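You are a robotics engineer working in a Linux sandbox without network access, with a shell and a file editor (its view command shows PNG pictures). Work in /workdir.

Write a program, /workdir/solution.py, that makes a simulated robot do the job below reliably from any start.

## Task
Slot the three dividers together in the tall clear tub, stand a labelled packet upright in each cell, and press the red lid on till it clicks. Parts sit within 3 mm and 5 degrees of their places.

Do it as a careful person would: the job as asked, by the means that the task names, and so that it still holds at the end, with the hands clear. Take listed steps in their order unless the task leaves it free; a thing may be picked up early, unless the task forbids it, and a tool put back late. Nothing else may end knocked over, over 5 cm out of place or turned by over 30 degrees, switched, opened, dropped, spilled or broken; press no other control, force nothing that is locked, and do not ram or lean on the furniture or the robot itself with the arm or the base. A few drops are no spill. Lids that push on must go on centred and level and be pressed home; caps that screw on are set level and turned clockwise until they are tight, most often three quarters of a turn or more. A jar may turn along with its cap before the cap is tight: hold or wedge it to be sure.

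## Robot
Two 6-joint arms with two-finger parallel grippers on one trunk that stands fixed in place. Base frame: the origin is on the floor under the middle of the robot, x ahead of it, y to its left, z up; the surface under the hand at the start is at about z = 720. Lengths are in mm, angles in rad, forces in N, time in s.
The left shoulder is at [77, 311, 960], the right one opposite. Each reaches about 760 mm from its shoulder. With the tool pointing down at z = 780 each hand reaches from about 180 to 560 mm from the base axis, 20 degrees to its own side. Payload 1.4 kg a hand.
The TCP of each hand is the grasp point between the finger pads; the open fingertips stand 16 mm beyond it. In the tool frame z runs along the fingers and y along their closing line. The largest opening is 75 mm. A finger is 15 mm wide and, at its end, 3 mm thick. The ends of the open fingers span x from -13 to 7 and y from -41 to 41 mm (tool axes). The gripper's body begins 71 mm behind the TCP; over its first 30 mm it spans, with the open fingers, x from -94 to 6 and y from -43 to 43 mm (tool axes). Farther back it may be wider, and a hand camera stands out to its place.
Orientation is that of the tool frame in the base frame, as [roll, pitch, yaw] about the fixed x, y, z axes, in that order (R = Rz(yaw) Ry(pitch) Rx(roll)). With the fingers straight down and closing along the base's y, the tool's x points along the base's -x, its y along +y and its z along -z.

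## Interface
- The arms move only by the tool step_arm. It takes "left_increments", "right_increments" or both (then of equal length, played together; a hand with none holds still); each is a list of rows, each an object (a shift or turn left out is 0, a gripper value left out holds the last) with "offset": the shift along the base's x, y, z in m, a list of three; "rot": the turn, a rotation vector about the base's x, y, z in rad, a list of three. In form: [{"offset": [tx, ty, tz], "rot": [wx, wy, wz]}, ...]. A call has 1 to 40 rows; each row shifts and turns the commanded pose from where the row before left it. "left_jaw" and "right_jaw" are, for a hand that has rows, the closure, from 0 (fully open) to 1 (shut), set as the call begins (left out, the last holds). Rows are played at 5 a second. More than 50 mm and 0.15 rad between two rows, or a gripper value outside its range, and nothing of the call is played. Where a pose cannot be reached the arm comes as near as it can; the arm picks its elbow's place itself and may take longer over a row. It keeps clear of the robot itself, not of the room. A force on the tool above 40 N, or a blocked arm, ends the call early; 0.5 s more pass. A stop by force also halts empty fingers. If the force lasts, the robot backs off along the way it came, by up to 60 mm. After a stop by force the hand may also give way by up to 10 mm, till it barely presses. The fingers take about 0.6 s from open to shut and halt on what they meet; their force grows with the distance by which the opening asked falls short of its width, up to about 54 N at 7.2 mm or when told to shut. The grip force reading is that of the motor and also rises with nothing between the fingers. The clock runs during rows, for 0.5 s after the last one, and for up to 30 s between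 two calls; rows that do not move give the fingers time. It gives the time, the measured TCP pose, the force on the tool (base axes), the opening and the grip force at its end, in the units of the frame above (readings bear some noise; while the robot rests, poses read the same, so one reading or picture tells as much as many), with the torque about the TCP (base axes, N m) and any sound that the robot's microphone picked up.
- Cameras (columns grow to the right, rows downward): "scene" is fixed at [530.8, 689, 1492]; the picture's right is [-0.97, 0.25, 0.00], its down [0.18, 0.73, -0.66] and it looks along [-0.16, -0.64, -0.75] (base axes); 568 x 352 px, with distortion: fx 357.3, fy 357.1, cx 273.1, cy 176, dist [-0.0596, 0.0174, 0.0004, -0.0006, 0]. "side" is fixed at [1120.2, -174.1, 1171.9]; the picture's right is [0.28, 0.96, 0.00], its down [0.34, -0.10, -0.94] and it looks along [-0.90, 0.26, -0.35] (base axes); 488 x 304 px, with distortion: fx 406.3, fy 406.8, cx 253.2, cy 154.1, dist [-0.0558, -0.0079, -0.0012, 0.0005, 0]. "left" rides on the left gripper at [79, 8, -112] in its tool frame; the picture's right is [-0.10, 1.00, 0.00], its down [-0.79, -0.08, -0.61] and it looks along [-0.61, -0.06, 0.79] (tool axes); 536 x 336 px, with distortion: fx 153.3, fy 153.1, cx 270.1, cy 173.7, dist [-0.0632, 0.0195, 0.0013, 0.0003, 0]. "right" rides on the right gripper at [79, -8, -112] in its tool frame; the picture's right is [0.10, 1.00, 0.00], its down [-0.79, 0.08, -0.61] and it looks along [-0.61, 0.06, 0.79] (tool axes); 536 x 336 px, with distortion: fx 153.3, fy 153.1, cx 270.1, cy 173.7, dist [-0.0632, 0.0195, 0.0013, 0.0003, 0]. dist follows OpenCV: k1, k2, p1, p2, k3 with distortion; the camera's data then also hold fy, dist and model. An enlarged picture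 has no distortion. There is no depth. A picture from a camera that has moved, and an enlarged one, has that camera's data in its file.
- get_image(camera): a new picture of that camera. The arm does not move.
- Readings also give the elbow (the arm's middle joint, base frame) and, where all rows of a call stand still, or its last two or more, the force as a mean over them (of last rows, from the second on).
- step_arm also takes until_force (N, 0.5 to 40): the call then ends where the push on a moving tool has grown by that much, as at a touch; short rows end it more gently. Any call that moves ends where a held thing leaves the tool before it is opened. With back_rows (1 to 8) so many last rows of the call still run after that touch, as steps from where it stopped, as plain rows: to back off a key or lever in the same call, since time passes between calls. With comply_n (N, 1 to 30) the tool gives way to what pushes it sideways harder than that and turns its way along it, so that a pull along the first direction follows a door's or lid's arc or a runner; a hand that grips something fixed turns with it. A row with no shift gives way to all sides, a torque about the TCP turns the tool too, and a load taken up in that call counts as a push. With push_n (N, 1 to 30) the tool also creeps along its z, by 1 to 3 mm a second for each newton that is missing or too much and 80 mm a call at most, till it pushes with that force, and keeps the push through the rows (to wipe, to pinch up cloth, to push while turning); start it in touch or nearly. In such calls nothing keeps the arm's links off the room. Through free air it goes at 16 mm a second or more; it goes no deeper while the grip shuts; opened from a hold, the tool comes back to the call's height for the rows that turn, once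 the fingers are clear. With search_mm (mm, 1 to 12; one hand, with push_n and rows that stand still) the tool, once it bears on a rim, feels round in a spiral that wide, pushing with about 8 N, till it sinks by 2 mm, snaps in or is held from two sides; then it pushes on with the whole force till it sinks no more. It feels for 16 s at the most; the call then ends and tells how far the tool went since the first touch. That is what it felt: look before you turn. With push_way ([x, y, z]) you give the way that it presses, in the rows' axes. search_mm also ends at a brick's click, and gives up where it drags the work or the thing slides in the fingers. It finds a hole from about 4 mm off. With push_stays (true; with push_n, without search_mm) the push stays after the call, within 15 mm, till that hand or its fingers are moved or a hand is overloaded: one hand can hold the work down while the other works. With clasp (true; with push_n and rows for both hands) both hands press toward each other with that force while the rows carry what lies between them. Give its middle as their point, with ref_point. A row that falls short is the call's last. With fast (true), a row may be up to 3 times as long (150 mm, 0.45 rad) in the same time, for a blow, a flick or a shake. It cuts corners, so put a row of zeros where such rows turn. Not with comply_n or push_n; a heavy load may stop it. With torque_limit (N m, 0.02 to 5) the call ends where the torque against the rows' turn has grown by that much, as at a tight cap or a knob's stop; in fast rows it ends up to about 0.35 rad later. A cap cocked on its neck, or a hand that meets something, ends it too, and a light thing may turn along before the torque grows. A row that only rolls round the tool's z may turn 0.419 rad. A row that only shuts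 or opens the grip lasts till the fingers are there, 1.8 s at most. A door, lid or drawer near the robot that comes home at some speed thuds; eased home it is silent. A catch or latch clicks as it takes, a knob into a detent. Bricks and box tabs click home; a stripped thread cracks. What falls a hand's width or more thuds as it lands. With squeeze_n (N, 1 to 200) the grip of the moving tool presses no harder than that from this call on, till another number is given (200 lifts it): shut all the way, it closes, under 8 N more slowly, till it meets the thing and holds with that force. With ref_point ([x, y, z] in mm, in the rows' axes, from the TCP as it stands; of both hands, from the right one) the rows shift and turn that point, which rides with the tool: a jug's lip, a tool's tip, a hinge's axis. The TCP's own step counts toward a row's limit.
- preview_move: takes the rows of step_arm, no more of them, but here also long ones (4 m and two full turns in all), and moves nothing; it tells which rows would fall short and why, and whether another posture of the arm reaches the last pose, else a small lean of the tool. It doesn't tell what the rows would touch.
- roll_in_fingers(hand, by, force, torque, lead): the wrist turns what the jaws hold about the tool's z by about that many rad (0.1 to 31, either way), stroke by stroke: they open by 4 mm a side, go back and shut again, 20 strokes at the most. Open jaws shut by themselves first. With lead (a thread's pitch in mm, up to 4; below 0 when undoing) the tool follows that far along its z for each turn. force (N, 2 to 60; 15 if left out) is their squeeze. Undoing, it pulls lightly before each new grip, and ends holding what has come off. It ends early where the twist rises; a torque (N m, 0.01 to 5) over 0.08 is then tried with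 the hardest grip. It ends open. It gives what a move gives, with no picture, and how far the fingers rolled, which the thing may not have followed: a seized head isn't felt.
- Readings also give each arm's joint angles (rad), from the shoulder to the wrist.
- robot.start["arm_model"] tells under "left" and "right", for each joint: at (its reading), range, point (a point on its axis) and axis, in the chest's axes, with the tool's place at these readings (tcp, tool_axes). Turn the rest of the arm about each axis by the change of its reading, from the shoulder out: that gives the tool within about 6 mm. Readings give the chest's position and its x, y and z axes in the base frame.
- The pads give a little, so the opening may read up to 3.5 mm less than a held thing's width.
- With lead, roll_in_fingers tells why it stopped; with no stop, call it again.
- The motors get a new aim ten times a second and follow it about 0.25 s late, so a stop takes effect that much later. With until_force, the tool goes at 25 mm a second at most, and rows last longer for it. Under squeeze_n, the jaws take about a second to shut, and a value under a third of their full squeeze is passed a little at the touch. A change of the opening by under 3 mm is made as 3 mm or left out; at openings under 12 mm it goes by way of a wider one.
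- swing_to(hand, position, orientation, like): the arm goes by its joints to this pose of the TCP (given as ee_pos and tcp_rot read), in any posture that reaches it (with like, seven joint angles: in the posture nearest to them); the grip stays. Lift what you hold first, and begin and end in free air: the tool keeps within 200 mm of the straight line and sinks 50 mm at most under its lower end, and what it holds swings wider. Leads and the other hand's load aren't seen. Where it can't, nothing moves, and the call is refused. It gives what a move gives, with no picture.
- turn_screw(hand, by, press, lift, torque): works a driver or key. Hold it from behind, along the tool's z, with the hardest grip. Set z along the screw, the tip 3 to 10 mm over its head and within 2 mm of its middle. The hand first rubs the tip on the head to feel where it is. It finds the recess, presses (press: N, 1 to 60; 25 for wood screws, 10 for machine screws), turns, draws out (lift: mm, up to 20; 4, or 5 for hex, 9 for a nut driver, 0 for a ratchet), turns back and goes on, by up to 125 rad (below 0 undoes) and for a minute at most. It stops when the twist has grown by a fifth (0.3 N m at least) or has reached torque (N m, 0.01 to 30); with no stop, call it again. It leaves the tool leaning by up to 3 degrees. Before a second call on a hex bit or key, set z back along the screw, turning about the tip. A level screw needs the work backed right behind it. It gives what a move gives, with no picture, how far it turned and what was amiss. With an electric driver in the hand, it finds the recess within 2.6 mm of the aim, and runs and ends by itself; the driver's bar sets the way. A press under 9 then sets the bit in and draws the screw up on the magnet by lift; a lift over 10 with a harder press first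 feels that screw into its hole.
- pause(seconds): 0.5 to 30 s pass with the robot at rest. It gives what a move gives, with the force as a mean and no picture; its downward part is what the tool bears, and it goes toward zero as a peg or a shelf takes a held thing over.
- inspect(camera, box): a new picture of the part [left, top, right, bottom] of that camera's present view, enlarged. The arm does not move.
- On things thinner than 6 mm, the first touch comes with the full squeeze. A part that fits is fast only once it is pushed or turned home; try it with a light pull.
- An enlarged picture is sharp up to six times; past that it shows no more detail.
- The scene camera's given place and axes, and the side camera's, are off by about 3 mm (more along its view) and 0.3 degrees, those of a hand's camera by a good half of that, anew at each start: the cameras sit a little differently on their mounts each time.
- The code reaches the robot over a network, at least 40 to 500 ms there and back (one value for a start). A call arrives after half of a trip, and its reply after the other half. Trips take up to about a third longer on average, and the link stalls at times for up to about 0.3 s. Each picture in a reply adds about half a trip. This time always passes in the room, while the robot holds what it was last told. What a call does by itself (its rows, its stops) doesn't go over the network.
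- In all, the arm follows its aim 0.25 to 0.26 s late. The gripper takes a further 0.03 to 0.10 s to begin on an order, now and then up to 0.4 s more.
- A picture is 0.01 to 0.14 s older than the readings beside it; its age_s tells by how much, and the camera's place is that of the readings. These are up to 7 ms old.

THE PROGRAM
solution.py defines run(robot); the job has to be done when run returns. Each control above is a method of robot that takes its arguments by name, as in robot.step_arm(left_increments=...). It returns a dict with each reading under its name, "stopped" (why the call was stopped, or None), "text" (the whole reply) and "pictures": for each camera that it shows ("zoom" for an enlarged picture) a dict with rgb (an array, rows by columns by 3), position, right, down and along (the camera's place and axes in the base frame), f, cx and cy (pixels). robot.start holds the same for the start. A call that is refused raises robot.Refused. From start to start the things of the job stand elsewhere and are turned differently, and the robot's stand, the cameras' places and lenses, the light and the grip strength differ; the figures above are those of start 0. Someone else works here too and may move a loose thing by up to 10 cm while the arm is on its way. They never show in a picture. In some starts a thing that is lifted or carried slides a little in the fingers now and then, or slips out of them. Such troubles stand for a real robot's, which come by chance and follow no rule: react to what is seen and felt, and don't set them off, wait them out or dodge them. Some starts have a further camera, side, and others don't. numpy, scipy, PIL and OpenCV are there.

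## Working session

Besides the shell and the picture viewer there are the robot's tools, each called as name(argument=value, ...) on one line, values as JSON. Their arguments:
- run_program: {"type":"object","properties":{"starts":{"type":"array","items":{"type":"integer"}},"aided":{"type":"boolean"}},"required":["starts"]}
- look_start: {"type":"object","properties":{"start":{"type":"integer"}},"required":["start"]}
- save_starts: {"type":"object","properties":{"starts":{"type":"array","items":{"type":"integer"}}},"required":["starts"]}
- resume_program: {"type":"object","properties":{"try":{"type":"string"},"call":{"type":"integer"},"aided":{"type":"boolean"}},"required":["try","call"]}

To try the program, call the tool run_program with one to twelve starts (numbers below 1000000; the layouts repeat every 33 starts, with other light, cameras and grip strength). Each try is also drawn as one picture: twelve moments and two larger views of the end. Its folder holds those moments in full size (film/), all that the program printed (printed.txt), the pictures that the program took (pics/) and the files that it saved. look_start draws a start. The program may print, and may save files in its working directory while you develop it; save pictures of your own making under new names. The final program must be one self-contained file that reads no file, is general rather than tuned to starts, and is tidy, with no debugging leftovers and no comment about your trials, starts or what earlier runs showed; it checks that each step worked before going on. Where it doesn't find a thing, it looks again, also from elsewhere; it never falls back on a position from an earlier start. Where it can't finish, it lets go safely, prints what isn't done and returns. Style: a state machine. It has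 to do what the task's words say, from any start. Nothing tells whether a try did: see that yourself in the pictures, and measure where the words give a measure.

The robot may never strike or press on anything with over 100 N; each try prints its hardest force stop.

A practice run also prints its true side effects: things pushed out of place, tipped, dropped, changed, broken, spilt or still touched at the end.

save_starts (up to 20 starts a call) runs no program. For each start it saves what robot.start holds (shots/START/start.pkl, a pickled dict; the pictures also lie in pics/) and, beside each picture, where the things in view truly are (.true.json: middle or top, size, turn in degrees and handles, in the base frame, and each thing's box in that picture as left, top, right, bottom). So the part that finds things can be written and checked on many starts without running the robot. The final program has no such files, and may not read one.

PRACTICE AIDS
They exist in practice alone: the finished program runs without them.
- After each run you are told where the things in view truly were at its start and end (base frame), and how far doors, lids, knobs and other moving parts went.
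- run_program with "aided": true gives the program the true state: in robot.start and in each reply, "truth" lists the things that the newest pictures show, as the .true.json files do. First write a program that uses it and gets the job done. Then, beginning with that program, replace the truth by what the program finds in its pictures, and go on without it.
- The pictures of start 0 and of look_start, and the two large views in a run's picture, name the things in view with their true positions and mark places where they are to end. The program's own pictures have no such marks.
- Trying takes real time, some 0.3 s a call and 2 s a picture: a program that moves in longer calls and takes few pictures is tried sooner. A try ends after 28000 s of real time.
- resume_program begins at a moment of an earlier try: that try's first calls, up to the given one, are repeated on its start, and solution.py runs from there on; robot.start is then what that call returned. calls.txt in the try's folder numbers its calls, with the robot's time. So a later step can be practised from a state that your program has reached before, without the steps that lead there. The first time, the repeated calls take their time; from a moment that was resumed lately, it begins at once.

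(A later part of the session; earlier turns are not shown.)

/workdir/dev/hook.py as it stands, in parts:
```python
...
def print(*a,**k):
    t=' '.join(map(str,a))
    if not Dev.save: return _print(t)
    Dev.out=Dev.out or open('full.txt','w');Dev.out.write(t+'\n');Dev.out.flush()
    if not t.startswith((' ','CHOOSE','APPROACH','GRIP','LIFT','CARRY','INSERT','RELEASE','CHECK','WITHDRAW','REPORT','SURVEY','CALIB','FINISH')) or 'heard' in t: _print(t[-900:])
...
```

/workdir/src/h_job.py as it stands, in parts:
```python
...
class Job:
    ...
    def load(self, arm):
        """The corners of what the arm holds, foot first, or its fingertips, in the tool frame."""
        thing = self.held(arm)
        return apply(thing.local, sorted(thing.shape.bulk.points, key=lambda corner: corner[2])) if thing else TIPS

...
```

run_program(starts=[232,111,103,16,25,31], aided=true)

```text
start 232: the program ran to its end; ended at 1386 s after 981 calls; force stops 0; side effects: none; picture: runs/032_start232/film.png
truly, at the start (base frame, mm): tall clear tub middle [318.0, -206.0, 770.0], turned -67.0 degrees; short divider middle [371.0, -33.0, 766.0], turned -7.0 degrees; long divider middle [374.0, -5.0, 766.0], turned -7.0 degrees; long divider middle [368.0, -61.0, 766.0], turned -7.0 degrees; yellow label packet middle [363.0, -406.0, 764.0], turned -73.0 degrees; yellow label packet middle [519.0, -166.0, 764.0], turned -91.0 degrees; yellow label packet middle [424.0, -361.0, 764.0], turned -109.0 degrees; yellow label packet middle [261.0, -371.0, 764.0], turned 74.0 degrees; yellow label packet middle [438.0, -264.0, 764.0], turned -83.0 degrees; yellow label packet middle [469.0, -447.0, 764.0], turned 136.0 degrees; red tub lid middle [402.0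, 136.0, 736.0], turned -122.0 degrees; divider rest middle [371.0, -33.0, 734.0], turned -97.0 degrees; small zip bag middle [532.0, -68.0, 722.0]; small zip bag middle [530.0, 42.0, 722.0]; small zip bag middle [535.0, 152.0, 722.0]; flour scoop middle [550.0, -330.0, 736.0], turned -86.0 degrees
truly, at the end (base frame, mm): tall clear tub middle [324.0, -211.0, 770.0], turned -68.0 degrees; short divider middle [325.0, -211.0, 756.0], turned 22.0 degrees; long divider middle [343.0, -204.0, 756.0], turned -68.0 degrees; long divider middle [307.0, -218.0, 756.0], turned -68.0 degrees; yellow label packet middle [339.0, -243.0, 768.0], turned -67.0 degrees; yellow label packet middle [311.0, -177.0, 768.0], turned -67.0 degrees; yellow label packet middle [274.0, -192.0, 768.0], turned 113.0 degrees; yellow label packet middle [302.0, -258.0, 768.0], turned 113.0 degrees; yellow label packet middle [346.0, -162.0, 768.0], turned -67.0 degrees; yellow label packet middle [375.0, -229.0, 768.0], turned 113.0 degrees; red tub lid middle [324.0, -211.0, 827.0], turned -68.0 degrees; flour scoop middle [550.0, -330.0, 736.0], turned -86.0 degrees; clear tub middle [601.0, 439.0, 747.0], turned -90.0 degrees; small zip bag middle [535.0, 152.0, 722.0]; divider rest middle [371.0, -33.0, 734.0], turned -97.0 degrees
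truly, parts that move: kitchen scale tare button slides from 0 (shut) to 2 (open) mm: -0 at the start, -0 to -0 on the way, -0 at the end
JUDGED short divider [0.08 0.  ] seat 0 tries 1
INJECT unseat
JUDGED short divider [0.24 0.  ] seat 0 tries 2
JUDGED long divider [0.1 0. ] seat 0 tries 1
INJECT unseat
JUDGED long divider [0.06 0.  ] seat 0 tries 2
JUDGED long divider [0.07 1.  ] seat 1 tries 1
INJECT unseat
JUDGED long divider [0.1 1. ] seat 1 tries 2
INJECT bias [2.  2.8 0. ]
JUDGED packet [1.22 1.  ] seat None tries 1
JUDGED packet [0.08 1.  ] seat 1 tries 2
INJECT bias [ 0.1 -2.6  0. ]
JUDGED packet [1.13 4.  ] seat None tries 1
JUDGED packet [0.27 4.  ] seat 4 tries 2
INJECT bias [ 0.1 -2.1  0. ]
JUDGED packet [0.79 0.  ] seat None tries 1
JUDGED packet [0.23 0.  ] seat 0 tries 2
INJECT bias [-1.6  2.4  0. ]
JUDGED packet [0.8 2. ] seat None tries 1
JUDGED packet [0.11 2.  ] seat 2 tries 2
INJECT bias [-2.4 -3.3  0. ]
JUDGED packet [1.32 5.  ] seat None tries 1
JUDGED packet [0.25 5.  ] seat 5 tries 2
INJECT bias [1.  2.7 0. ]
JUDGED packet [0.85 3.  ] seat None tries 1
JUDGED packet [0.44 3.  ] seat 3 tries 2
JUDGED lid [0.49 0.  ] seat 0 tries 1
INJECT unseat
JUDGED lid [0.48 0.  ] seat 0 tries 2
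PRESS c965 1645s
   TEXT 973 heard: snap
JUDGED lid [0.45 0.  ] seat 0 tries 2
Done: three dividers and six packets are in the tub, and the lid has clicked home.
END c981 1672s

start 111: the program ran to its end; ended at 1444 s after 1050 calls; force stops 0; side effects: none; picture: runs/032_start111/film.png
truly, at the start (base frame, mm): tall clear tub middle [549.0, -18.0, 770.0], turned -101.0 degrees; short divider middle [525.0, 149.0, 766.0], turned 2.0 degrees; long divider middle [524.0, 177.0, 766.0], turned 2.0 degrees; long divider middle [526.0, 121.0, 766.0], turned 2.0 degrees; yellow label packet middle [409.0, 129.0, 764.0], turned 169.0 degrees; yellow label packet middle [426.0, -136.0, 764.0], turned -12.0 degrees; yellow label packet middle [503.0, -172.0, 764.0], turned -136.0 degrees; yellow label packet middle [408.0, 56.0, 764.0], turned -101.0 degrees; yellow label packet middle [425.0, -211.0, 764.0], turned -12.0 degrees; yellow label packet middle [437.0, -31.0, 764.0], turned -72.0 degrees; red tub lid middle [581.0, 285.0, 738.0], turned -7.0 degrees; divider rest middle [525.0, 149.0, 734.0], turned -88.0 degrees
truly, at the end (base frame, mm): tall clear tub middle [524.0, 22.0, 770.0], turned -167.0 degrees; short divider middle [525.0, 22.0, 756.0], turned -77.0 degrees; long divider middle [521.0, 41.0, 756.0], turned 14.0 degrees; long divider middle [529.0, 4.0, 756.0], turned 13.0 degrees; yellow label packet middle [554.0, 74.0, 768.0], turned -166.0 degrees; yellow label packet middle [563.0, -4.0, 768.0], turned 10.0 degrees; yellow label packet middle [487.0, 18.0, 768.0], turned -166.0 degrees; yellow label packet middle [556.0, 35.0, 768.0], turned -166.0 degrees; yellow label packet middle [500.0, -25.0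, 768.0], turned 28.0 degrees; yellow label packet middle [480.0, 53.0, 768.0], turned 13.0 degrees; red tub lid middle [524.0, 22.0, 827.0], turned 13.0 degrees; divider rest middle [525.0, 149.0, 734.0], turned -88.0 degrees
truly, parts that move: kitchen scale tare button slides from 0 (shut) to 2 (open) mm: -0 at the start, -0 to -0 on the way, -0 at the end
JUDGED short divider [0.11 0.  ] seat 0 tries 1
INJECT unseat
JUDGED short divider [0.21 0.  ] seat 0 tries 2
JUDGED long divider [0.2 1. ] seat 1 tries 1
INJECT unseat
JUDGED long divider [0.18 1.  ] seat 1 tries 2
JUDGED long divider [0.1 0. ] seat 0 tries 1
INJECT unseat
JUDGED long divider [0.1 0. ] seat 0 tries 2
INJECT bias [2.  2.8 0. ]
JUDGED packet [1.31 1.  ] seat None tries 1
JUDGED packet [0.72 1.  ] seat None tries 2
JUDGED packet [0.55 1.  ] seat 1 tries 3
INJECT bias [ 0.1 -2.6  0. ]
JUDGED packet [0.61 0.  ] seat 0 tries 1
INJECT bias [ 0.1 -2.1  0. ]
JUDGED packet [0.35 5.  ] seat 5 tries 1
INJECT bias [-1.6  2.4  0. ]
JUDGED packet [1.62 4.  ] seat None tries 1
JUDGED packet [0.11 4.  ] seat 4 tries 2
INJECT bias [-2.4 -3.3  0. ]
JUDGED packet [1.45 3.  ] seat None tries 1
JUDGED packet [0.42 3.  ] seat 3 tries 2
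INJECT bias [1.  2.7 0. ]
JUDGED packet [1.49 2.  ] seat None tries 1
JUDGED packet [0.48 2.  ] seat 2 tries 2
JUDGED lid [0.41 0.  ] seat 0 tries 1
INJECT unseat
JUDGED lid [0.42 0.  ] seat 0 tries 2
PRESS c1033 1747s
   TEXT 1041 heard: snap
JUDGED lid [0.33 0.  ] seat 0 tries 2
Done: three dividers and six packets are in the tub, and the lid has clicked home.
END c1050 1777s

start 103: the program ran to its end; ended at 1127 s after 871 calls; force stops 0; side effects: none; picture: runs/032_start103/film.png
truly, at the start (base frame, mm): tall clear tub middle [483.0, -111.0, 770.0], turned -176.0 degrees; short divider middle [513.0, 35.0, 766.0], turned -15.0 degrees; long divider middle [521.0, 62.0, 766.0], turned -15.0 degrees; long divider middle [506.0, 8.0, 766.0], turned -15.0 degrees; yellow label packet middle [353.0, -233.0, 764.0], turned -72.0 degrees; yellow label packet middle [373.0, -331.0, 764.0], turned 77.0 degrees; yellow label packet middle [361.0, -125.0, 764.0], turned 62.0 degrees; yellow label packet middle [429.0, -240.0, 764.0], turned -135.0 degrees; yellow label packet middle [524.0, -264.0, 764.0], turned 123.0 degrees; yellow label packet middle [442.0, -318.0, 764.0], turned 32.0 degrees; red tub lid middle [465.0, 206.0, 736.0], turned -113.0 degrees; divider rest middle [513.0, 35.0, 734.0], turned -105.0 degrees; small zip bag middle [630.0, 142.0, 722.0]; small zip bag middle [632.0, 32.0, 722.0]; small zip bag middle [635.0, 252.0, 722.0]
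truly, at the end (base frame, mm): tall clear tub middle [493.0, -126.0, 770.0], turned -177.0 degrees; short divider middle [493.0, -126.0, 756.0], turned 94.0 degrees; long divider middle [492.0, -106.0, 756.0], turned 3.0 degrees; long divider middle [494.0, -145.0, 756.0], turned 3.0 degrees; yellow label packet middle [527.0, -120.0, 768.0], turned -179.0 degrees; yellow label packet middle [531.0, -159.0, 768.0], turned 4.0 degrees; yellow label packet middle [456.0, -84.0, 768.0], turned 4.0 degrees; yellow label packet middle [463.0, -160.0, 768.0], turned -177.0 degrees; yellow label packet middle [527.0, -85.0, 768.0], turned -177.0 degrees; yellow label packet middle [459.0, -123.0, 768.0], turned 3.0 degrees; red tub lid middle [493.0, -126.0, 827.0], turned -177.0 degrees
truly, parts that move: kitchen scale tare button slides from 0 (shut) to 2 (open) mm: -0 at the start, -0 to -0 on the way, -0 at the end
JUDGED short divider [0.12 0.  ] seat 0 tries 1
JUDGED long divider [0.05 0.  ] seat 0 tries 1
JUDGED long divider [0.18 1.  ] seat 1 tries 1
INJECT bias [2.  2.8 0. ]
JUDGED packet [1.12 1.  ] seat None tries 1
JUDGED packet [0.53 1.  ] seat 1 tries 2
INJECT bias [ 0.1 -2.6  0. ]
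JUDGED packet [1.01 4.  ] seat None tries 1
JUDGED packet [0.2 4. ] seat 4 tries 2
INJECT bias [ 0.1 -2.1  0. ]
JUDGED packet [1.05 0.  ] seat None tries 1
JUDGED packet [0.25 0.  ] seat 0 tries 2
INJECT bias [-1.6  2.4  0. ]
JUDGED packet [1.05 2.  ] seat None tries 1
JUDGED packet [0.15 2.  ] seat 2 tries 2
INJECT bias [-2.4 -3.3  0. ]
JUDGED packet [1.32 3.  ] seat None tries 1
JUDGED packet [0.4 3. ] seat 3 tries 2
INJECT bias [1.  2.7 0. ]
JUDGED packet [0.95 5.  ] seat None tries 1
JUDGED packet [0.1 5. ] seat 5 tries 2
JUDGED lid [0.4 0. ] seat 0 tries 1
PRESS c854 1343s
   TEXT 862 heard: snap
JUDGED lid [0.39 0.  ] seat 0 tries 1
Done: three dividers and six packets are in the tub, and the lid has clicked home.
END c871 1376s

start 16: the program ran to its end; ended at 1166 s after 734 calls; force stops 0; side effects: none; picture: runs/032_start16/film.png
truly, at the start (base frame, mm): tall clear tub middle [480.0, -172.0, 770.0], turned -87.0 degrees; short divider middle [423.0, 0.0, 766.0], turned -6.0 degrees; long divider middle [426.0, 28.0, 766.0], turned -6.0 degrees; long divider middle [420.0, -28.0, 766.0], turned -6.0 degrees; yellow label packet middle [360.0, -110.0, 764.0], turned -99.0 degrees; yellow label packet middle [407.0, -387.0, 764.0], turned -93.0 degrees; yellow label packet middle [609.0, -38.0, 767.0], turned -61.0 degrees; yellow label packet middle [480.0, -353.0, 764.0], turned -116.0 degrees; yellow label packet middle [374.0, -241.0, 764.0], turned 103.0 degrees; yellow label packet middle [534.0, -381.0, 764.0], turned 88.0 degrees; red tub lid middle [477.0, 174.0, 736.0], turned -170.0 degrees; divider rest middle [423.0, 0.0, 734.0], turned -96.0 degrees
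truly, at the end (base frame, mm): tall clear tub middle [483.0, -167.0, 770.0], turned -88.0 degrees; short divider middle [483.0, -167.0, 756.0], turned 2.0 degrees; long divider middle [502.0, -166.0, 756.0], turned 92.0 degrees; long divider middle [463.0, -168.0, 756.0], turned -88.0 degrees; yellow label packet middle [483.0, -132.0, 768.0], turned -87.0 degrees; yellow label packet middle [447.0, -204.0, 768.0], turned -89.0 degrees; yellow label packet middle [442.0, -132.0, 768.0], turned -89.0 degrees; yellow label packet middle [483.0, -204.0, 768.0], turned -89.0 degrees; yellow label packet middle [522.0, -203.0, 768.0], turned 91.0 degrees; yellow label packet middle [521.0, -132.0, 768.0], turned 92.0 degrees; red tub lid middle [483.0, -167.0, 827.0], turned -88.0 degrees
truly, parts that move: kitchen scale tare button slides from 0 (shut) to 2 (open) mm: -0 at the start, -0 to -0 on the way, -0 at the end
JUDGED short divider [0.22 0.  ] seat 0 tries 1
JUDGED long divider [0.15 1.  ] seat 1 tries 1
JUDGED long divider [0.21 0.  ] seat 0 tries 1
INJECT bias [2.  2.8 0. ]
JUDGED packet [1.02 1.  ] seat None tries 1
JUDGED packet [0.39 1.  ] seat 1 tries 2
INJECT bias [ 0.1 -2.6  0. ]
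JUDGED packet [0.69 4.  ] seat 4 tries 1
INJECT bias [ 0.1 -2.1  0. ]
JUDGED packet [0.52 2.  ] seat 2 tries 1
INJECT bias [-1.6  2.4  0. ]
JUDGED packet [0.9 0. ] seat None tries 1
JUDGED packet [0.47 0.  ] seat 0 tries 2
INJECT bias [-2.4 -3.3  0. ]
JUDGED packet [1.19 3.  ] seat None tries 1
JUDGED packet [0.41 3.  ] seat 3 tries 2
INJECT bias [1.  2.7 0. ]
JUDGED packet [0.42 5.  ] seat 5 tries 1
JUDGED lid [0.4 0. ] seat 0 tries 1
PRESS c718 1325s
   TEXT 726 heard: snap
JUDGED lid [0.35 0.  ] seat 0 tries 1
Done: three dividers and six packets are in the tub, and the lid has clicked home.
END c734 1355s

start 25: the program ran to its end; ended at 1447 s after 1069 calls; force stops 0; side effects: none; picture: runs/032_start25/film.png
truly, at the start (base frame, mm): tall clear tub middle [478.0, 25.0, 770.0], turned -93.0 degrees; short divider middle [398.0, 157.0, 766.0], turned -1.0 degrees; long divider middle [399.0, 185.0, 766.0], turned -1.0 degrees; long divider middle [398.0, 129.0, 766.0], turned -1.0 degrees; yellow label packet middle [368.0, 48.0, 764.0], turned 44.0 degrees; yellow label packet middle [479.0, -135.0, 764.0], turned 57.0 degrees; yellow label packet middle [601.0, 22.0, 764.0], turned 57.0 degrees; yellow label packet middle [449.0, -211.0, 764.0], turned 20.0 degrees; yellow label packet middle [537.0, 163.0, 764.0], turned -115.0 degrees; yellow label packet middle [556.0, -160.0, 764.0], turned 119.0 degrees; red tub lid middle [477.0, 401.0, 736.0], turned -174.0 degrees; divider rest middle [398.0, 157.0, 734.0], turned -91.0 degrees
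truly, at the end (base frame, mm): tall clear tub middle [459.0, 36.0, 770.0], turned -95.0 degrees; short divider middle [460.0, 36.0, 756.0], turned -5.0 degrees; long divider middle [441.0, 37.0, 756.0], turned -95.0 degrees; long divider middle [479.0, 33.0, 756.0], turned -95.0 degrees; yellow label packet middle [463.0, 72.0, 768.0], turned 85.0 degrees; yellow label packet middle [457.0, 1.0, 768.0], turned 85.0 degrees; yellow label packet middle [495.0, -3.0, 768.0], turned 85.0 degrees; yellow label packet middle [417.0, 5.0, 768.0], turned 84.0 degrees; yellow label packet middle [502.0, 68.0, 768.0], turned 84.0 degrees; yellow label packet middle [425.0, 76.0, 768.0], turned -96.0 degrees; red tub lid middle [459.0, 36.0, 827.0], turned 85.0 degrees; divider rest middle [398.0, 156.0, 734.0], turned -92.0 degrees
truly, parts that move: kitchen scale tare button slides from 0 (shut) to 2 (open) mm: -0 at the start, -0 to -0 on the way, -0 at the end
JUDGED short divider [0.22 0.  ] seat 0 tries 1
INJECT unseat
JUDGED short divider [0.24 0.  ] seat 0 tries 2
JUDGED long divider [0.2 1. ] seat 1 tries 1
INJECT unseat
JUDGED long divider [0.13 1.  ] seat 1 tries 2
JUDGED long divider [0.1 0. ] seat 0 tries 1
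INJECT unseat
JUDGED long divider [0.09 0.  ] seat 0 tries 2
INJECT bias [2.  2.8 0. ]
JUDGED packet [1.03 4.  ] seat None tries 1
JUDGED packet [0.11 4.  ] seat 4 tries 2
INJECT bias [ 0.1 -2.6  0. ]
JUDGED packet [1.06 1.  ] seat None tries 1
JUDGED packet [0.19 1.  ] seat 1 tries 2
INJECT bias [ 0.1 -2.1  0. ]
JUDGED packet [0.87 2.  ] seat None tries 1
JUDGED packet [0.13 2.  ] seat 2 tries 2
INJECT bias [-1.6  2.4  0. ]
JUDGED packet [1.02 3.  ] seat None tries 1
JUDGED packet [0.11 3.  ] seat 3 tries 2
INJECT bias [-2.4 -3.3  0. ]
JUDGED packet [1.42 5.  ] seat None tries 1
JUDGED packet [0.37 5.  ] seat 5 tries 2
INJECT bias [1.  2.7 0. ]
JUDGED packet [0.85 0.  ] seat None tries 1
JUDGED packet [0.16 0.  ] seat 0 tries 2
JUDGED lid [0.42 0.  ] seat 0 tries 1
INJECT unseat
JUDGED lid [0.42 0.  ] seat 0 tries 2
PRESS c1051 1726s
   TEXT 1061 heard: snap
JUDGED lid [0.32 0.  ] seat 0 tries 2
Done: three dividers and six packets are in the tub, and the lid has clicked home.
END c1069 1754s

start 31: the program ran to its end; ended at 1242 s after 825 calls; force stops 0; side effects: none; picture: runs/032_start31/film.png
truly, at the start (base frame, mm): tall clear tub middle [486.0, -95.0, 770.0], turned -92.0 degrees; short divider middle [554.0, 78.0, 766.0], turned -3.0 degrees; long divider middle [556.0, 106.0, 766.0], turned -3.0 degrees; long divider middle [553.0, 50.0, 766.0], turned -3.0 degrees; yellow label packet middle [465.0, -228.0, 764.0], turned 168.0 degrees; yellow label packet middle [469.0, -322.0, 764.0], turned -65.0 degrees; yellow label packet middle [356.0, -180.0, 764.0], turned -7.0 degrees; yellow label packet middle [415.0, -317.0, 764.0], turned 91.0 degrees; yellow label packet middle [606.0, -92.0, 764.0], turned -71.0 degrees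; yellow label packet middle [347.0, -338.0, 764.0], turned 96.0 degrees; red tub lid middle [475.0, 267.0, 736.0], turned 9.0 degrees; divider rest middle [554.0, 78.0, 734.0], turned -93.0 degrees; small zip bag middle [630.0, 142.0, 722.0]; small zip bag middle [632.0, 32.0, 722.0]; small zip bag middle [635.0, 252.0, 722.0]
truly, at the end (base frame, mm): tall clear tub middle [424.0, -56.0, 770.0], turned -85.0 degrees; short divider middle [424.0, -55.0, 756.0], turned 5.0 degrees; long divider middle [443.0, -54.0, 756.0], turned -85.0 degrees; long divider middle [405.0, -57.0, 756.0], turned -85.0 degrees; yellow label packet middle [470.0, -88.0, 768.0], turned -84.0 degrees; yellow label packet middle [393.0, -94.0, 768.0], turned 95.0 degrees; yellow label packet middle [424.0, -21.0, 768.0], turned 96.0 degrees; yellow label packet middle [461.0, -16.0, 768.0], turned 95.0 degrees; yellow label packet middle [426.0, -90.0, 768.0], turned -85.0 degrees; yellow label packet middle [380.0, -23.0, 768.0], turned 96.0 degrees; red tub lid middle [424.0, -56.0, 827.0], turned -85.0 degrees
truly, parts that move: kitchen scale tare button slides from 0 (shut) to 2 (open) mm: -0 at the start, -0 to -0 on the way, -0 at the end
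JUDGED short divider [0.12 0.  ] seat 0 tries 1
JUDGED long divider [0.23 0.  ] seat 0 tries 1
JUDGED long divider [0.17 1.  ] seat 1 tries 1
INJECT bias [2.  2.8 0. ]
JUDGED packet [0.94 4.  ] seat None tries 1
JUDGED packet [0.07 4.  ] seat 4 tries 2
INJECT bias [ 0.1 -2.6  0. ]
JUDGED packet [0.91 0.  ] seat None tries 1
JUDGED packet [0.23 0.  ] seat 0 tries 2
INJECT bias [ 0.1 -2.1  0. ]
JUDGED packet [0.76 2.  ] seat None tries 1
JUDGED packet [0.11 2.  ] seat 2 tries 2
INJECT bias [-1.6  2.4  0. ]
JUDGED packet [1.16 5.  ] seat None tries 1
JUDGED packet [0.29 5.  ] seat 5 tries 2
INJECT bias [-2.4 -3.3  0. ]
JUDGED packet [1.41 3.  ] seat None tries 1
JUDGED packet [0.3 3. ] seat 3 tries 2
INJECT bias [1.  2.7 0. ]
JUDGED packet [0.66 1.  ] seat 1 tries 1
JUDGED lid [0.39 0.  ] seat 0 tries 1
PRESS c806 1454s
   TEXT 817 heard: snap
JUDGED lid [0.34 0.  ] seat 0 tries 1
Done: three dividers and six packets are in the tub, and the lid has clicked home.
END c825 1496s
```

```bash
cd /workdir && python3 truth.py 032; grep -n "JUDGED\|INJECT\|^CHECK" -A1 runs/032_start111/full.txt | grep -v "^--" | grep "packet\|INJECT" | cut -c1-260
```

```text
032_start103  4.2<<yellow label packet [-1.5 -3.9] dz 0.0 tilt 0>> 3.7<<yellow label packet [ 0.3 -3.7] dz 0.0 tilt 0>> 4.9<<yellow label packet [-1.1  4.8] dz 0.0 tilt 0>> 7.6<<yellow label packet [-3.9 -6.5] dz 0.0 tilt 0>> 0.5 5.1<<yellow label packet [-2.  -4.7] dz 0.0 tilt 0>>
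032_start111  6.7<<yellow label packet [4.7 4.7] dz 0.0 tilt 0>> 6.4<<yellow label packet [-4.3 -4.7] dz 0.0 tilt 0>> 4.8<<yellow label packet [ 1.8 -4.5] dz 0.0 tilt 0>> 5.8<<yellow label packet [-2.3 -5.3] dz 0.0 tilt 0>> 1.7 1.3
032_start16  1.6 1.9 0.9 1.6 1.9 2.1
032_start232  1.5 0.9 1.1 0.8 1.8 1.0
032_start25  0.8 1.1 0.5 1.7 0.5 1.8
032_start31  4.0<<yellow label packet [0.5 4. ] dz 0.0 tilt 0>> 4.8<<yellow label packet [-0.2 -4.8] dz 0.0 tilt 0>> 3.3<<yellow label packet [-1.3  3. ] dz 0.0 tilt 0>> 1.4 1.6 2.1
36 mean [-0.21 -0.45] std [1.65 2.76]
88:INJECT unseat
164:INJECT unseat
243:INJECT unseat
296:INJECT bias [2.  2.8 0. ]
297-  look 95 c424 0.5s packet 0.78 (s0.74/16 r0.62/25 l0.81/17) err [-4.  -0.3  0.2] yaw -0.3 tilt 1.2/1 | tub 0.78 (s0.69/186 r0.89/175 l0.74/190) err [-4.4 -0.  -0.1] yaw 0.4 tilt 0.1/0
318-  look 100 c447 0.5s packet 0.68 (s0.70/9 r0.59/40 l0.66/9) err [-5.  -1.   0.5] yaw 0.4 tilt 0.1/0 | tub 0.78 (s0.69/192 r0.87/225 l0.74/205) err [-4.4 -0.  -0.1] yaw 0.4 tilt 0.1/0
320:JUDGED packet [1.31 1.  ] seat None tries 1
356-  look 110 c492 0.5s packet 0.66 (s0.68/9 r0.57/40 l0.66/9) err [-4.4 -0.3  0.4] yaw 0.2 tilt 0.1/0 | tub 0.78 (s0.69/193 r0.89/218 l0.73/204) err [-4.3  0.  -0.1] yaw 0.4 tilt 0.1/0
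358:JUDGED packet [0.72 1.  ] seat None tries 2
394-  look 120 c539 0.5s packet 0.68 (s0.67/8 r0.60/40 l0.67/9) err [-4.1 -0.7  0.4] yaw 0.4 tilt 0.1/0 | tub 0.78 (s0.69/192 r0.88/222 l0.73/202) err [-4.3 -0.  -0.1] yaw 0.4 tilt 0.1/0
396:JUDGED packet [0.55 1.  ] seat 1 tries 3
409:INJECT bias [ 0.1 -2.6  0. ]
410-  look 125 c561 0.6s packet 0.76 (s0.75/14 r0.60/26 l0.79/16) err [-3.8 -0.6  0.6] yaw 0.3 tilt 0.4/0 | tub 0.78 (s0.70/175 r0.87/179 l0.75/187) err [-4.3 -0.1 -0.1] yaw 0.4 tilt 0.1/0
431-  look 130 c585 0.6s packet 0.70 (s0.71/11 r0.64/40 l0.57/7) err [-4.5 -0.4  0.5] yaw 0.0 tilt 0.1/0 | tub 0.78 (s0.70/209 r0.86/209 l0.75/207) err [-4.2  0.  -0.1] yaw 0.4 tilt 0.1/0
433:JUDGED packet [0.61 0.  ] seat 0 tries 1
446:INJECT bias [ 0.1 -2.1  0. ]
447-  look 135 c612 0.6s packet 0.79 (s0.81/19 r0.70/12 l0.67/28) err [-4.5 -1.   0.2] yaw 0.5 tilt 0.4/0 | tub 0.77 (s0.66/186 r0.82/145 l0.85/91) err [-4.2 -0.1 -0.1] yaw 0.4 tilt 0.1/0
468-  look 140 c638 0.5s packet 0.70 (s0.57/14 r0.62/6 l0.67/33) err [-4.3 -0.4  0.2] yaw 0.3 tilt 0.1/0 | tub 0.80 (s0.72/179 r0.83/179 l0.86/114) err [-4.2  0.  -0.1] yaw 0.4 tilt 0.1/0
470:JUDGED packet [0.35 5.  ] seat 5 tries 1
483:INJECT bias [-1.6  2.4  0. ]
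484-  look 145 c663 0.6s packet 0.76 (s0.70/18 r0.63/26 l0.80/17) err [-4.3 -0.1 -0.3] yaw 0.4 tilt 1.1/1 | tub 0.77 (s0.71/193 r0.83/105 l0.77/190) err [-4.1 -0.  -0.1] yaw 0.4 tilt 0.1/0
505-  look 150 c691 0.5s packet 0.65 (s0.60/6 r0.58/23 l0.33/2) err [-4.7 -0.6  0.2] yaw 0.3 tilt 0.1/0 | tub 0.76 (s0.71/188 r0.80/112 l0.76/203) err [-4.1 -0.  -0.1] yaw 0.4 tilt 0.1/0
507:JUDGED packet [1.62 4.  ] seat None tries 1
543-  look 160 c738 0.6s packet 0.62 (s0.61/8 r0.57/25 l0.43/8) err [-4.5 -0.4  0.3] yaw -0.0 tilt 0.3/0 | tub 0.76 (s0.71/189 r0.80/120 l0.77/199) err [-4.1 -0.  -0.1] yaw 0.4 tilt 0.1/0
545:JUDGED packet [0.11 4.  ] seat 4 tries 2
558:INJECT bias [-2.4 -3.3  0. ]
559-  look 165 c761 0.6s packet 0.80 (s0.78/16 r0.59/16 l0.79/15) err [-3.7 -1.   0.4] yaw -0.0 tilt 0.7/1 | tub 0.79 (s0.73/188 r0.85/113 l0.77/181) err [-4.  -0.1 -0.1] yaw 0.4 tilt 0.1/0
580-  look 170 c789 0.5s packet 0.71 (s0.68/12 r0.67/29 l0.49/7) err [-4.4 -0.4  0.3] yaw -0.5 tilt 0.1/0 | tub 0.78 (s0.72/194 r0.82/164 l0.77/204) err [-4.  -0.2 -0.1] yaw 0.5 tilt 0.1/0
582:JUDGED packet [1.45 3.  ] seat None tries 1
621-  look 181 c842 0.6s packet 0.69 (s0.66/9 r0.66/32 l0.47/6) err [-4.8 -0.8  0.1] yaw -0.5 tilt 0.3/0 | tub 0.79 (s0.75/195 r0.85/119 l0.77/212) err [-4.2 -0.9 -0.1] yaw -0.1 tilt 0.1/0
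623:JUDGED packet [0.42 3.  ] seat 3 tries 2
636:INJECT bias [1.  2.7 0. ]
637-  look 186 c869 0.6s packet 0.74 (s0.72/17 r0.76/13 l0.59/26) err [-4.3 -0.8  0.4] yaw -0.2 tilt 0.7/0 | tub 0.83 (s0.72/180 r0.88/186 l0.86/168) err [-4.2 -0.8 -0.1] yaw -0.2 tilt 0.1/0
658-  look 191 c895 0.5s packet 0.66 (s0.52/16 r0.60/6 l0.64/41) err [-4.7 -0.8  0.4] yaw -0.1 tilt 0.1/0 | tub 0.85 (s0.75/167 r0.89/210 l0.87/205) err [-4.2 -0.7 -0.1] yaw -0.2 tilt 0.1/0
660:JUDGED packet [1.49 2.  ] seat None tries 1
699-  look 202 c947 0.6s packet 0.69 (s0.57/19 r0.63/38 l0.73/21) err [-4.1 -0.7  0.3] yaw 0.3 tilt 0.3/0 | tub 0.82 (s0.75/167 r0.88/212 l0.77/179) err [-4.7 -0.8 -0.1] yaw 0.2 tilt 0.1/0
701:JUDGED packet [0.48 2.  ] seat 2 tries 2
735:INJECT unseat
```

```bash
cd /workdir && cat drift.py | head -40; cat > tl.py <<'EOF'
"""timeline of true tub pose and packets in the tub frame"""
import sys,pickle,numpy as np,math,re
d=sys.argv[1];log=pickle.load(open(d+'/log.pkl','rb'))
st=[(int(m.group(2)),m.group(1)) for m in re.finditer(r'^([A-Z_]+) c(\d+)',open(d+'/full.txt').read(),re.M)]
C=[(x,y) for x in(-35.75,35.75) for y in(-39,0,39)];last=None
for n,e in enumerate(log):
    if not e or not e[2].get('truth'): continue
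    T=e[2]['truth'];tub=[t for t in T if t['name']=='tall clear tub']
    if not tub: continue
    tub=tub[0];a=math.radians(tub.get('yaw',0));R=np.array([[math.cos(a),math.sin(a)],[-math.sin(a),math.cos(a)]]);P={}
    for t in T:
        if 'packet' in t['name'] and abs(t['centre'][2]-768)<2:
            p=R@(np.array(t['centre'][:2])-tub['centre'][:2]);k=int(np.argmin([np.hypot(*(p-c)) for c in C]))
            if np.hypot(*(p-C[k]))<15: P[k]=p-C[k]
    cur=(np.r_[tub['centre'][:2],tub.get('yaw',0)],P)
    if last is None or np.abs(cur[0]-last[0]).max()>1.5 or any(k not in last[1] or np.abs(P[k]-last[1][k]).max()>1.8 for k in P):
        print(n,[s for c,s in st if c<=n][-1:],cur[0],' '.join('%d:(%.0f,%.0f)'%(k,*P[k]) for k in sorted(P)))
        last=(cur[0],{**(last[1] if last else {}),**P})
EOF
for s in 103 31 111; do echo == $s; python3 tl.py runs/032_start$s; done
```

```text
exec(open('gauge.py').read().split("if __name__")[0])
def lags(run):
    j,G,e=gauge(run);L=pickle.load(open('runs/%s/log.pkl'%run,'rb'));s=L[0][2];R=[]
    S=[(x[0],x[1]) for x in pickle.load(open('runs/%s/states.pkl'%run,'rb'))[1]]
    for a in j.world.arms:
        side=a.side;P=read_pose(s,side);q=a.link.inverse(P);aim=q
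        ph=lambda q:a.link.inverse(G@a.parent.T@a.link.forward(q+a.error(q))[0])
        for c,(nm,k,r) in enumerate(L):
            if nm!='step_arm': continue
            q0=q;aim0=aim;q=(a.link.inverse(read_pose(r,side))+np.array(r[side+'_joint angles'])[JOINTS])/2
            if side+'_increments' not in k: continue
            if r['stopped']: break
            aims=[]
            for row in k[side+'_increments']:
                P=pose(rot(np.round(row.get('rot',(0,0,0)),4))@P[:3,:3],P[:3,3]+np.round(row['offset'],4)*1000);aims.append(P)
            aims=a.link.inverse(np.array(aims));aim=aims[-1]
            if side+'_jaw' in k or len(aims)<4 or norm(aims[-1]-aims[-3])>1e-3: continue
            R.append(dict(run=run,c=c,side=side,n=len(aims),q0=q0,q=q,aim=aim,p0=ph(q0),p=ph(q),paim=ph(aim),pfirst=ph(aims[0]),paim0=ph(aim0),v=ph(aim)-ph(aims[-4]),state=[x[1] for x in S if x[0]<c][-1],F=r[side+'_mean force']))
    return R
if __name__=='__main__':
    R=[]
    for r in sorted(sum([glob.glob('runs/%s*'%a) for a in sys.argv[1:]],[])): R+=lags(r[5:])
    pickle.dump(R,open('lags.pkl','wb'));_print(len(R))
== 103
0 ['SURVEY'] [ 483. -111. -176.] 
104 ['INSERT'] [ 482. -113. -176.] 
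269 ['INSERT'] [ 481. -114. -176.] 4:(2,-2)
270 ['INSERT'] [ 481. -114. -176.] 4:(0,-3)
271 ['INSERT'] [ 481. -114. -176.] 4:(-2,-3)
315 ['INSERT'] [ 481. -114. -176.] 4:(1,-1)
363 ['INSERT'] [ 481. -114. -176.] 1:(1,3) 4:(1,-1)
421 ['WITHDRAW'] [ 481. -114. -176.] 1:(1,-1) 4:(1,-1)
463 ['INSERT'] [ 481. -114. -176.] 1:(1,-1) 4:(1,-1) 5:(0,1)
464 ['INSERT'] [ 481. -114. -176.] 1:(1,-1) 4:(1,-1) 5:(1,3)
487 ['LIFT'] [ 483. -129. -176.] 1:(-0,3) 4:(5,4) 5:(1,-7)
518 ['WITHDRAW'] [ 483. -129. -176.] 1:(-0,3) 4:(5,4) 5:(1,-0)
559 ['INSERT'] [ 483. -129. -176.] 1:(-0,3) 3:(3,-3) 4:(5,4) 5:(1,-0)
584 ['LIFT'] [ 483. -127. -177.] 1:(-0,3) 3:(2,-3) 4:(3,-6) 5:(0,1)
604 ['INSERT'] [ 483. -127. -177.] 1:(-0,3) 3:(-1,-1) 4:(3,-6) 5:(0,1)
649 ['INSERT'] [ 483. -127. -177.] 1:(-0,3) 2:(2,3) 3:(0,0) 4:(3,-6) 5:(0,1)
672 ['LIFT'] [ 490. -145. -177.] 1:(2,4) 2:(7,-9) 3:(-1,4) 4:(-0,5) 5:(3,5)
699 ['INSERT'] [ 490. -145. -177.] 1:(2,4) 2:(3,-0) 3:(-1,4) 4:(-0,5) 5:(3,4)
747 ['INSERT'] [ 490. -145. -177.] 0:(-0,-2) 1:(2,4) 2:(2,-0) 3:(-1,4) 4:(-0,5) 5:(3,4)
772 ['LIFT'] [ 492. -126. -177.] 0:(1,10) 1:(1,-4) 2:(-0,-3) 3:(-1,-5) 4:(-3,-5) 5:(-4,-6)
797 ['INSERT'] [ 492. -126. -177.] 0:(-0,-0) 1:(1,-4) 2:(-0,-3) 3:(-1,-5) 4:(-3,-5) 5:(-4,-6)
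== 31
0 ['SURVEY'] [486. -95. -92.] 
79 ['LIFT'] [483. -97. -92.] 
84 ['CARRY'] [406. -66. -90.] 
142 ['INSERT'] [407. -64. -90.] 
185 ['INSERT'] [407. -62. -90.] 
239 ['INSERT'] [405. -61. -90.] 
287 ['INSERT'] [405. -61. -90.] 1:(-1,-3)
330 ['INSERT'] [405. -61. -90.] 1:(-0,0)
378 ['INSERT'] [405. -61. -90.] 1:(-0,0) 5:(1,2)
402 ['LIFT'] [407. -62. -89.] 1:(-0,-0) 5:(1,1)
427 ['INSERT'] [407. -62. -89.] 1:(-0,-0) 5:(2,-3)
428 ['INSERT'] [407. -62. -89.] 1:(-0,-0) 5:(-1,1)
472 ['INSERT'] [407. -62. -89.] 1:(-0,-0) 3:(1,1) 5:(-0,0)
496 ['LIFT'] [407. -63. -89.] 1:(-1,-0) 3:(-1,3) 5:(-1,0)
516 ['INSERT'] [407. -63. -89.] 1:(-1,-0) 3:(-1,-1) 5:(-1,0)
562 ['INSERT'] [407. -63. -89.] 0:(2,-2) 1:(-1,-0) 3:(-0,0) 5:(-1,0)
587 ['LIFT'] [402. -61. -87.] 0:(3,2) 1:(-0,2) 3:(-1,1) 5:(0,1)
608 ['INSERT'] [402. -61. -87.] 0:(-1,-0) 1:(-0,2) 3:(-1,1) 5:(0,1)
653 ['INSERT'] [402. -61. -87.] 0:(-0,-0) 1:(-0,2) 2:(2,3) 3:(-1,1) 5:(0,1)
676 ['LIFT'] [425. -55. -85.] 0:(-0,-3) 1:(1,2) 2:(7,-9) 3:(0,4) 5:(1,3)
700 ['INSERT'] [424. -55. -85.] 0:(0,-2) 1:(1,3) 2:(0,1) 3:(0,5) 5:(1,4)
754 ['INSERT'] [424. -55. -85.] 0:(0,-2) 1:(1,3) 2:(0,1) 3:(0,5) 4:(-2,-3) 5:(1,4)
755 ['INSERT'] [424. -55. -85.] 0:(0,-2) 1:(1,3) 2:(0,1) 3:(0,5) 4:(-1,-1) 5:(1,4)
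== 111
0 ['SURVEY'] [ 549.  -18. -101.] 
77 ['LIFT'] [ 547.  -17. -101.] 
78 ['LIFT'] [ 544.  -19. -102.] 
83 ['CARRY'] [ 532.   16. -165.] 
87 ['INSERT'] [ 529.   14. -165.] 
90 ['INSERT'] [ 531.   15. -165.] 
94 ['INSERT'] [ 533.   16. -165.] 
166 ['LIFT'] [ 531.   15. -166.] 
292 ['INSERT'] [ 530.   17. -166.] 
338 ['INSERT'] [ 528.   19. -165.] 
389 ['INSERT'] [ 526.   18. -166.] 
441 ['WITHDRAW'] [ 525.   17. -166.] 4:(-2,-3)
482 ['INSERT'] [ 525.   17. -166.] 4:(1,-2)
575 ['INSERT'] [ 525.   17. -166.] 4:(1,-2) 5:(0,2)
627 ['INSERT'] [ 525.   17. -166.] 0:(2,1) 4:(1,-2) 5:(0,2)
629 ['INSERT'] [ 525.   17. -166.] 0:(-1,1) 4:(1,-2) 5:(0,2)
678 ['INSERT'] [ 525.   17. -166.] 0:(0,0) 1:(2,-3) 4:(1,-2) 5:(0,2)
705 ['LIFT'] [ 525.   17. -166.] 0:(0,0) 1:(3,-5) 4:(-0,-2) 5:(0,2)
727 ['INSERT'] [ 525.   17. -166.] 0:(0,0) 1:(0,-1) 4:(-0,-2) 5:(0,2)
777 ['INSERT'] [ 525.   17. -166.] 0:(0,0) 1:(-0,-0) 2:(4,3) 4:(-0,-2) 5:(0,2)
778 ['INSERT'] [ 525.   17. -166.] 0:(0,0) 1:(-0,-0) 2:(2,1) 4:(-0,-2) 5:(0,2)
804 ['LIFT'] [ 533.    2. -165.] 0:(-1,3) 1:(1,3) 2:(4,-9) 4:(1,6) 5:(4,-5)
831 ['INSERT'] [ 533.    2. -165.] 0:(-1,3) 1:(1,3) 2:(2,0) 4:(1,6) 5:(4,-5)
885 ['INSERT'] [ 533.    2. -165.] 0:(-1,3) 1:(1,3) 2:(1,0) 3:(-2,-4) 4:(1,6) 5:(4,-5)
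913 ['LIFT'] [ 525.   22. -167.] 0:(-4,-5) 1:(3,-6) 2:(5,-5) 3:(-5,9) 4:(2,-5) 5:(-1,1)
942 ['WITHDRAW'] [ 525.   22. -167.] 0:(-4,-5) 1:(3,-6) 2:(5,-5) 3:(1,-1) 4:(2,-5) 5:(-1,1)
```

```bash
cd /workdir && awk '/^CHECK c47/,/^RELEASE c5/' runs/032_start103/full.txt | cut -c1-250 | head -50; python3 - <<'EOF'
import pickle,numpy as np
L=pickle.load(open('runs/032_start103/log.pkl','rb'))
for n in range(478,490):
    nm,k,r=L[n]
    if nm=='step_arm':
        s='right' if 'right_increments' in k else 'left';rows=k[s+'_increments']
        print(n,len(rows),{a:b for a,b in k.items() if 'incr' not in a},r[s+'_ee_pos'],r[s+'_tcp_rot'],r[s+'_wrist_force'],r[s+'_finger_gap'],r.get('heard'))
        if len(rows)>8: print('   ',np.cumsum([x['offset'] for x in rows],0).round(4).tolist())
EOF
```

```text
CHECK c470 796s
  look 102 c473 0.5s packet 0.69 (s0.44/12 r0.73/40 l0.00/0) err [ 1.6 -1.8  0. ] yaw 0.2 tilt 0.2/0 | tub 0.82 (s0.82/145 r0.89/201 l0.73/226) err [ 1.8 -1.6 -0.3] yaw -0.3 tilt 0.1/0
       misfit [-0.1 -0.   0.4 -1.2 -3.  -0. ] gap 74.9 F [-1.8, -1.1, -2.9] slid 
JUDGED packet [1.05 0.  ] seat None tries 1
CHOOSE c473 798s
APPROACH c473 799s packet right cost 6.4 at [ 449. -160.] grasp [ 0.  0. 88.] tilt 10 to [-36. -39.   4.]
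  look 103 c478 0.3s tub 0.80 (s0.80/161 r0.88/161 l0.73/226) err [ 1.8 -1.6 -0.3] yaw -0.3 tilt 0.1/0
  look 104 c481 0.2s packet 0.58 (s0.39/28 r0.65/53 l0.00/0) err [ 1.  -2.   0.5] yaw -0.3 tilt 0.2/0
       misfit [-0.1  0.   0.4 -1.4 -3.1  0.4] gap 11.9 F [-6.2, -3.9, -0.5] slid 
  look 105 c485 0.2s packet 0.59 (s0.55/28 r0.59/54 l0.00/0) err [ 1.8 -1.8  0.4] yaw 0.1 tilt 0.1/0
       misfit [-0.   0.   0.4 -1.3 -3.   0.4] gap 11.9 F [0.1, 0.8, 2.6] slid 
GRIP c485 808s
       settle 1.1 -0.5 -> 1.1 -0.5 in 0
       settle 1.0 -1.5 -> 1.0 -1.5 in 0
LIFT c487 814s
  look 106 c491 0.2s packet 0.81 (s0.82/25 r0.71/32 l0.73/16) err [ 1.3 -1.4 -0.4] yaw 0.4 tilt 13.5/14
       misfit [-13.4  -0.4   0.7   0.2 -20.  108.7] gap 2.4 F [-0.8, 0.0, -2.6] slid [ 0.1  0.2  0.2 -0.2  0.   1.9]
CARRY c491 821s
  look 107 c495 0.6s packet 0.77 (s0.80/18 r0.64/29 l0.73/15) err [ 0.7 -1.2 -0.5] yaw 0.2 tilt 0.5/0 | tub 0.79 (s0.78/179 r0.86/164 l0.72/209) err [ 1.5 -1.4 -0.3] yaw -0.6 tilt 0.1/0
       misfit [  0.1   0.5  -0.2  -0.9  14.1 102.5] gap 2.4 F [-0.1, 0.2, 2.2] slid [ 0.3  0.3 -0.   0.1 -0.   2.7]
INSERT c495 826s
       lower 105: 14.4 -2.2 in 0
       settle 14.4 -2.2 -> 1.0 -0.8 in 2
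  look 108 c500 0.5s packet 0.78 (s0.78/17 r0.67/29 l0.74/14) err [ 1.8 -1.7  0.3] yaw 0.1 tilt 1.1/1 | tub 0.79 (s0.78/158 r0.85/149 l0.73/207) err [ 1.6 -1.4 -0.3] yaw -0.6 tilt 0.1/0
       misfit [ -0.1   1.1  -0.3  -1.3  -1.5 103.3] gap 2.4 F [2.3, 1.7, -2.0] slid [ 0.3  0.5 -0.2  0.2 -0.   2.7]
       lower 74: 1.5 0.2 in 1
       settle 1.5 0.2 -> 1.5 0.2 in 0
  look 109 c504 0.5s packet 0.78 (s0.78/16 r0.65/29 l0.76/15) err [ 1.2 -1.  -0.3] yaw -0.4 tilt 0.4/0 | tub 0.80 (s0.78/152 r0.86/175 l0.75/215) err [ 1.6 -1.5 -0.3] yaw -0.6 tilt 0.1/0
       misfit [ 0.1 -0.3  0.2  0.3  2.5 74.7] gap 2.4 F [0.0, 0.1, 2.2] slid [ 0.3  0.5 -0.2  0.2 -0.   2.8]
       settle 2.7 0.8 -> 0.8 0.3 in 2
  look 110 c509 0.6s packet 0.78 (s0.78/16 r0.66/29 l0.76/15) err [ 1.8 -1.2 -0. ] yaw -0.7 tilt 0.3/0 | tub 0.80 (s0.79/151 r0.86/169 l0.75/215) err [ 1.6 -1.4 -0.3] yaw -0.6 tilt 0.1/0
       misfit [ 0.  -0.2 -0.1  0.8 -0.9 73.9] gap 2.4 F [0.8, 0.8, 0.1] slid [ 0.2  0.6 -0.2  0.1 -0.1  2.7]
       lower 52: 1.3 -0.5 in 1
  look 111 c513 0.5s packet 0.77 (s0.77/16 r0.64/28 l0.75/15) err [ 2.  -1.2 -0.1] yaw -0.6 tilt 0.3/0 | tub 0.80 (s0.78/148 r0.85/174 l0.74/214) err [ 1.6 -1.4 -0.3] yaw -0.6 tilt 0.1/0
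       misfit [ 0.2 -0.3  0.1  1.1  1.3 51.9] gap 2.4 F [0.5, -0.9, 1.9] slid [ 0.3  0.6 -0.3  0.2 -0.1  2.9]
       lower 2: 0.4 0.3 in 1
       settle 0.4 0.3 -> 0.4 0.3 in 0
  look 112 c517 0.6s packet 0.57 (s0.54/15 r0.54/25 l0.28/3) err [ 2.  -1.7  0.7] yaw -0.6 tilt 0.2/0 | tub 0.80 (s0.78/136 r0.87/165 l0.73/218) err [ 1.6 -1.5 -0.3] yaw -0.6 tilt 0.1/0
       misfit [-0.1 -0.   0.  -0.1  0.8  2.6] gap 2.4 F [1.2, 0.0, 2.1] slid [ 0.2  0.7 -0.3  0.3 -0.1  3.1]
RELEASE c517 862s
482 5 {} [448.3, -159.3, 842.0] [-2.882, 0.157, -3.047] [0.1, 0.8, 2.6] 11.9 None
486 11 {} [448.7, -156.1, 811.3] [-2.88, 0.153, -3.041] [1.1, -0.8, 2.8] 11.9 None
    [[-0.0021, 0.0049, -0.0008], [-0.003, 0.0071, -0.0028], [-0.0024, 0.0056, -0.0064], [-0.0025, 0.0057, -0.0103], [-0.0026, 0.0059, -0.0142], [-0.0027, 0.006, -0.0181], [-0.0028, 0.0061, -0.0221], [-0.0029, 0.0063, -0.026], [-0.003, 0.0064, -0.0299], [-0.003, 0.0064, -0.0299], [-0.003, 0.0064, -0.0299]]
487 7 {'right_jaw': 1.0, 'squeeze_n': 12} [448.6, -153.4, 809.7] [-2.887, 0.161, -3.035] [-0.1, -1.6, 1.3] 2.4 None
488 14 {} [449.9, -157.9, 917.0] [-2.889, 0.161, -3.044] [-0.8, 0.0, -2.6] 2.4 None
    [[0.0129, 0.0036, 0.0237], [0.0134, 0.0011, 0.0317], [0.013, 0.0008, 0.0417], [0.0127, 0.0005, 0.0517], [0.0123, 0.0002, 0.0616], [0.012, -0.0001, 0.0716], [0.0116, -0.0004, 0.0816], [0.0112, -0.0007, 0.0915], [0.0109, -0.001, 0.1015], [0.0105, -0.0013, 0.1114], [0.0101, -0.0016, 0.1213], [0.0097, -0.0019, 0.1313], [0.0097, -0.0019, 0.1313], [0.0097, -0.0019, 0.1313]]
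```

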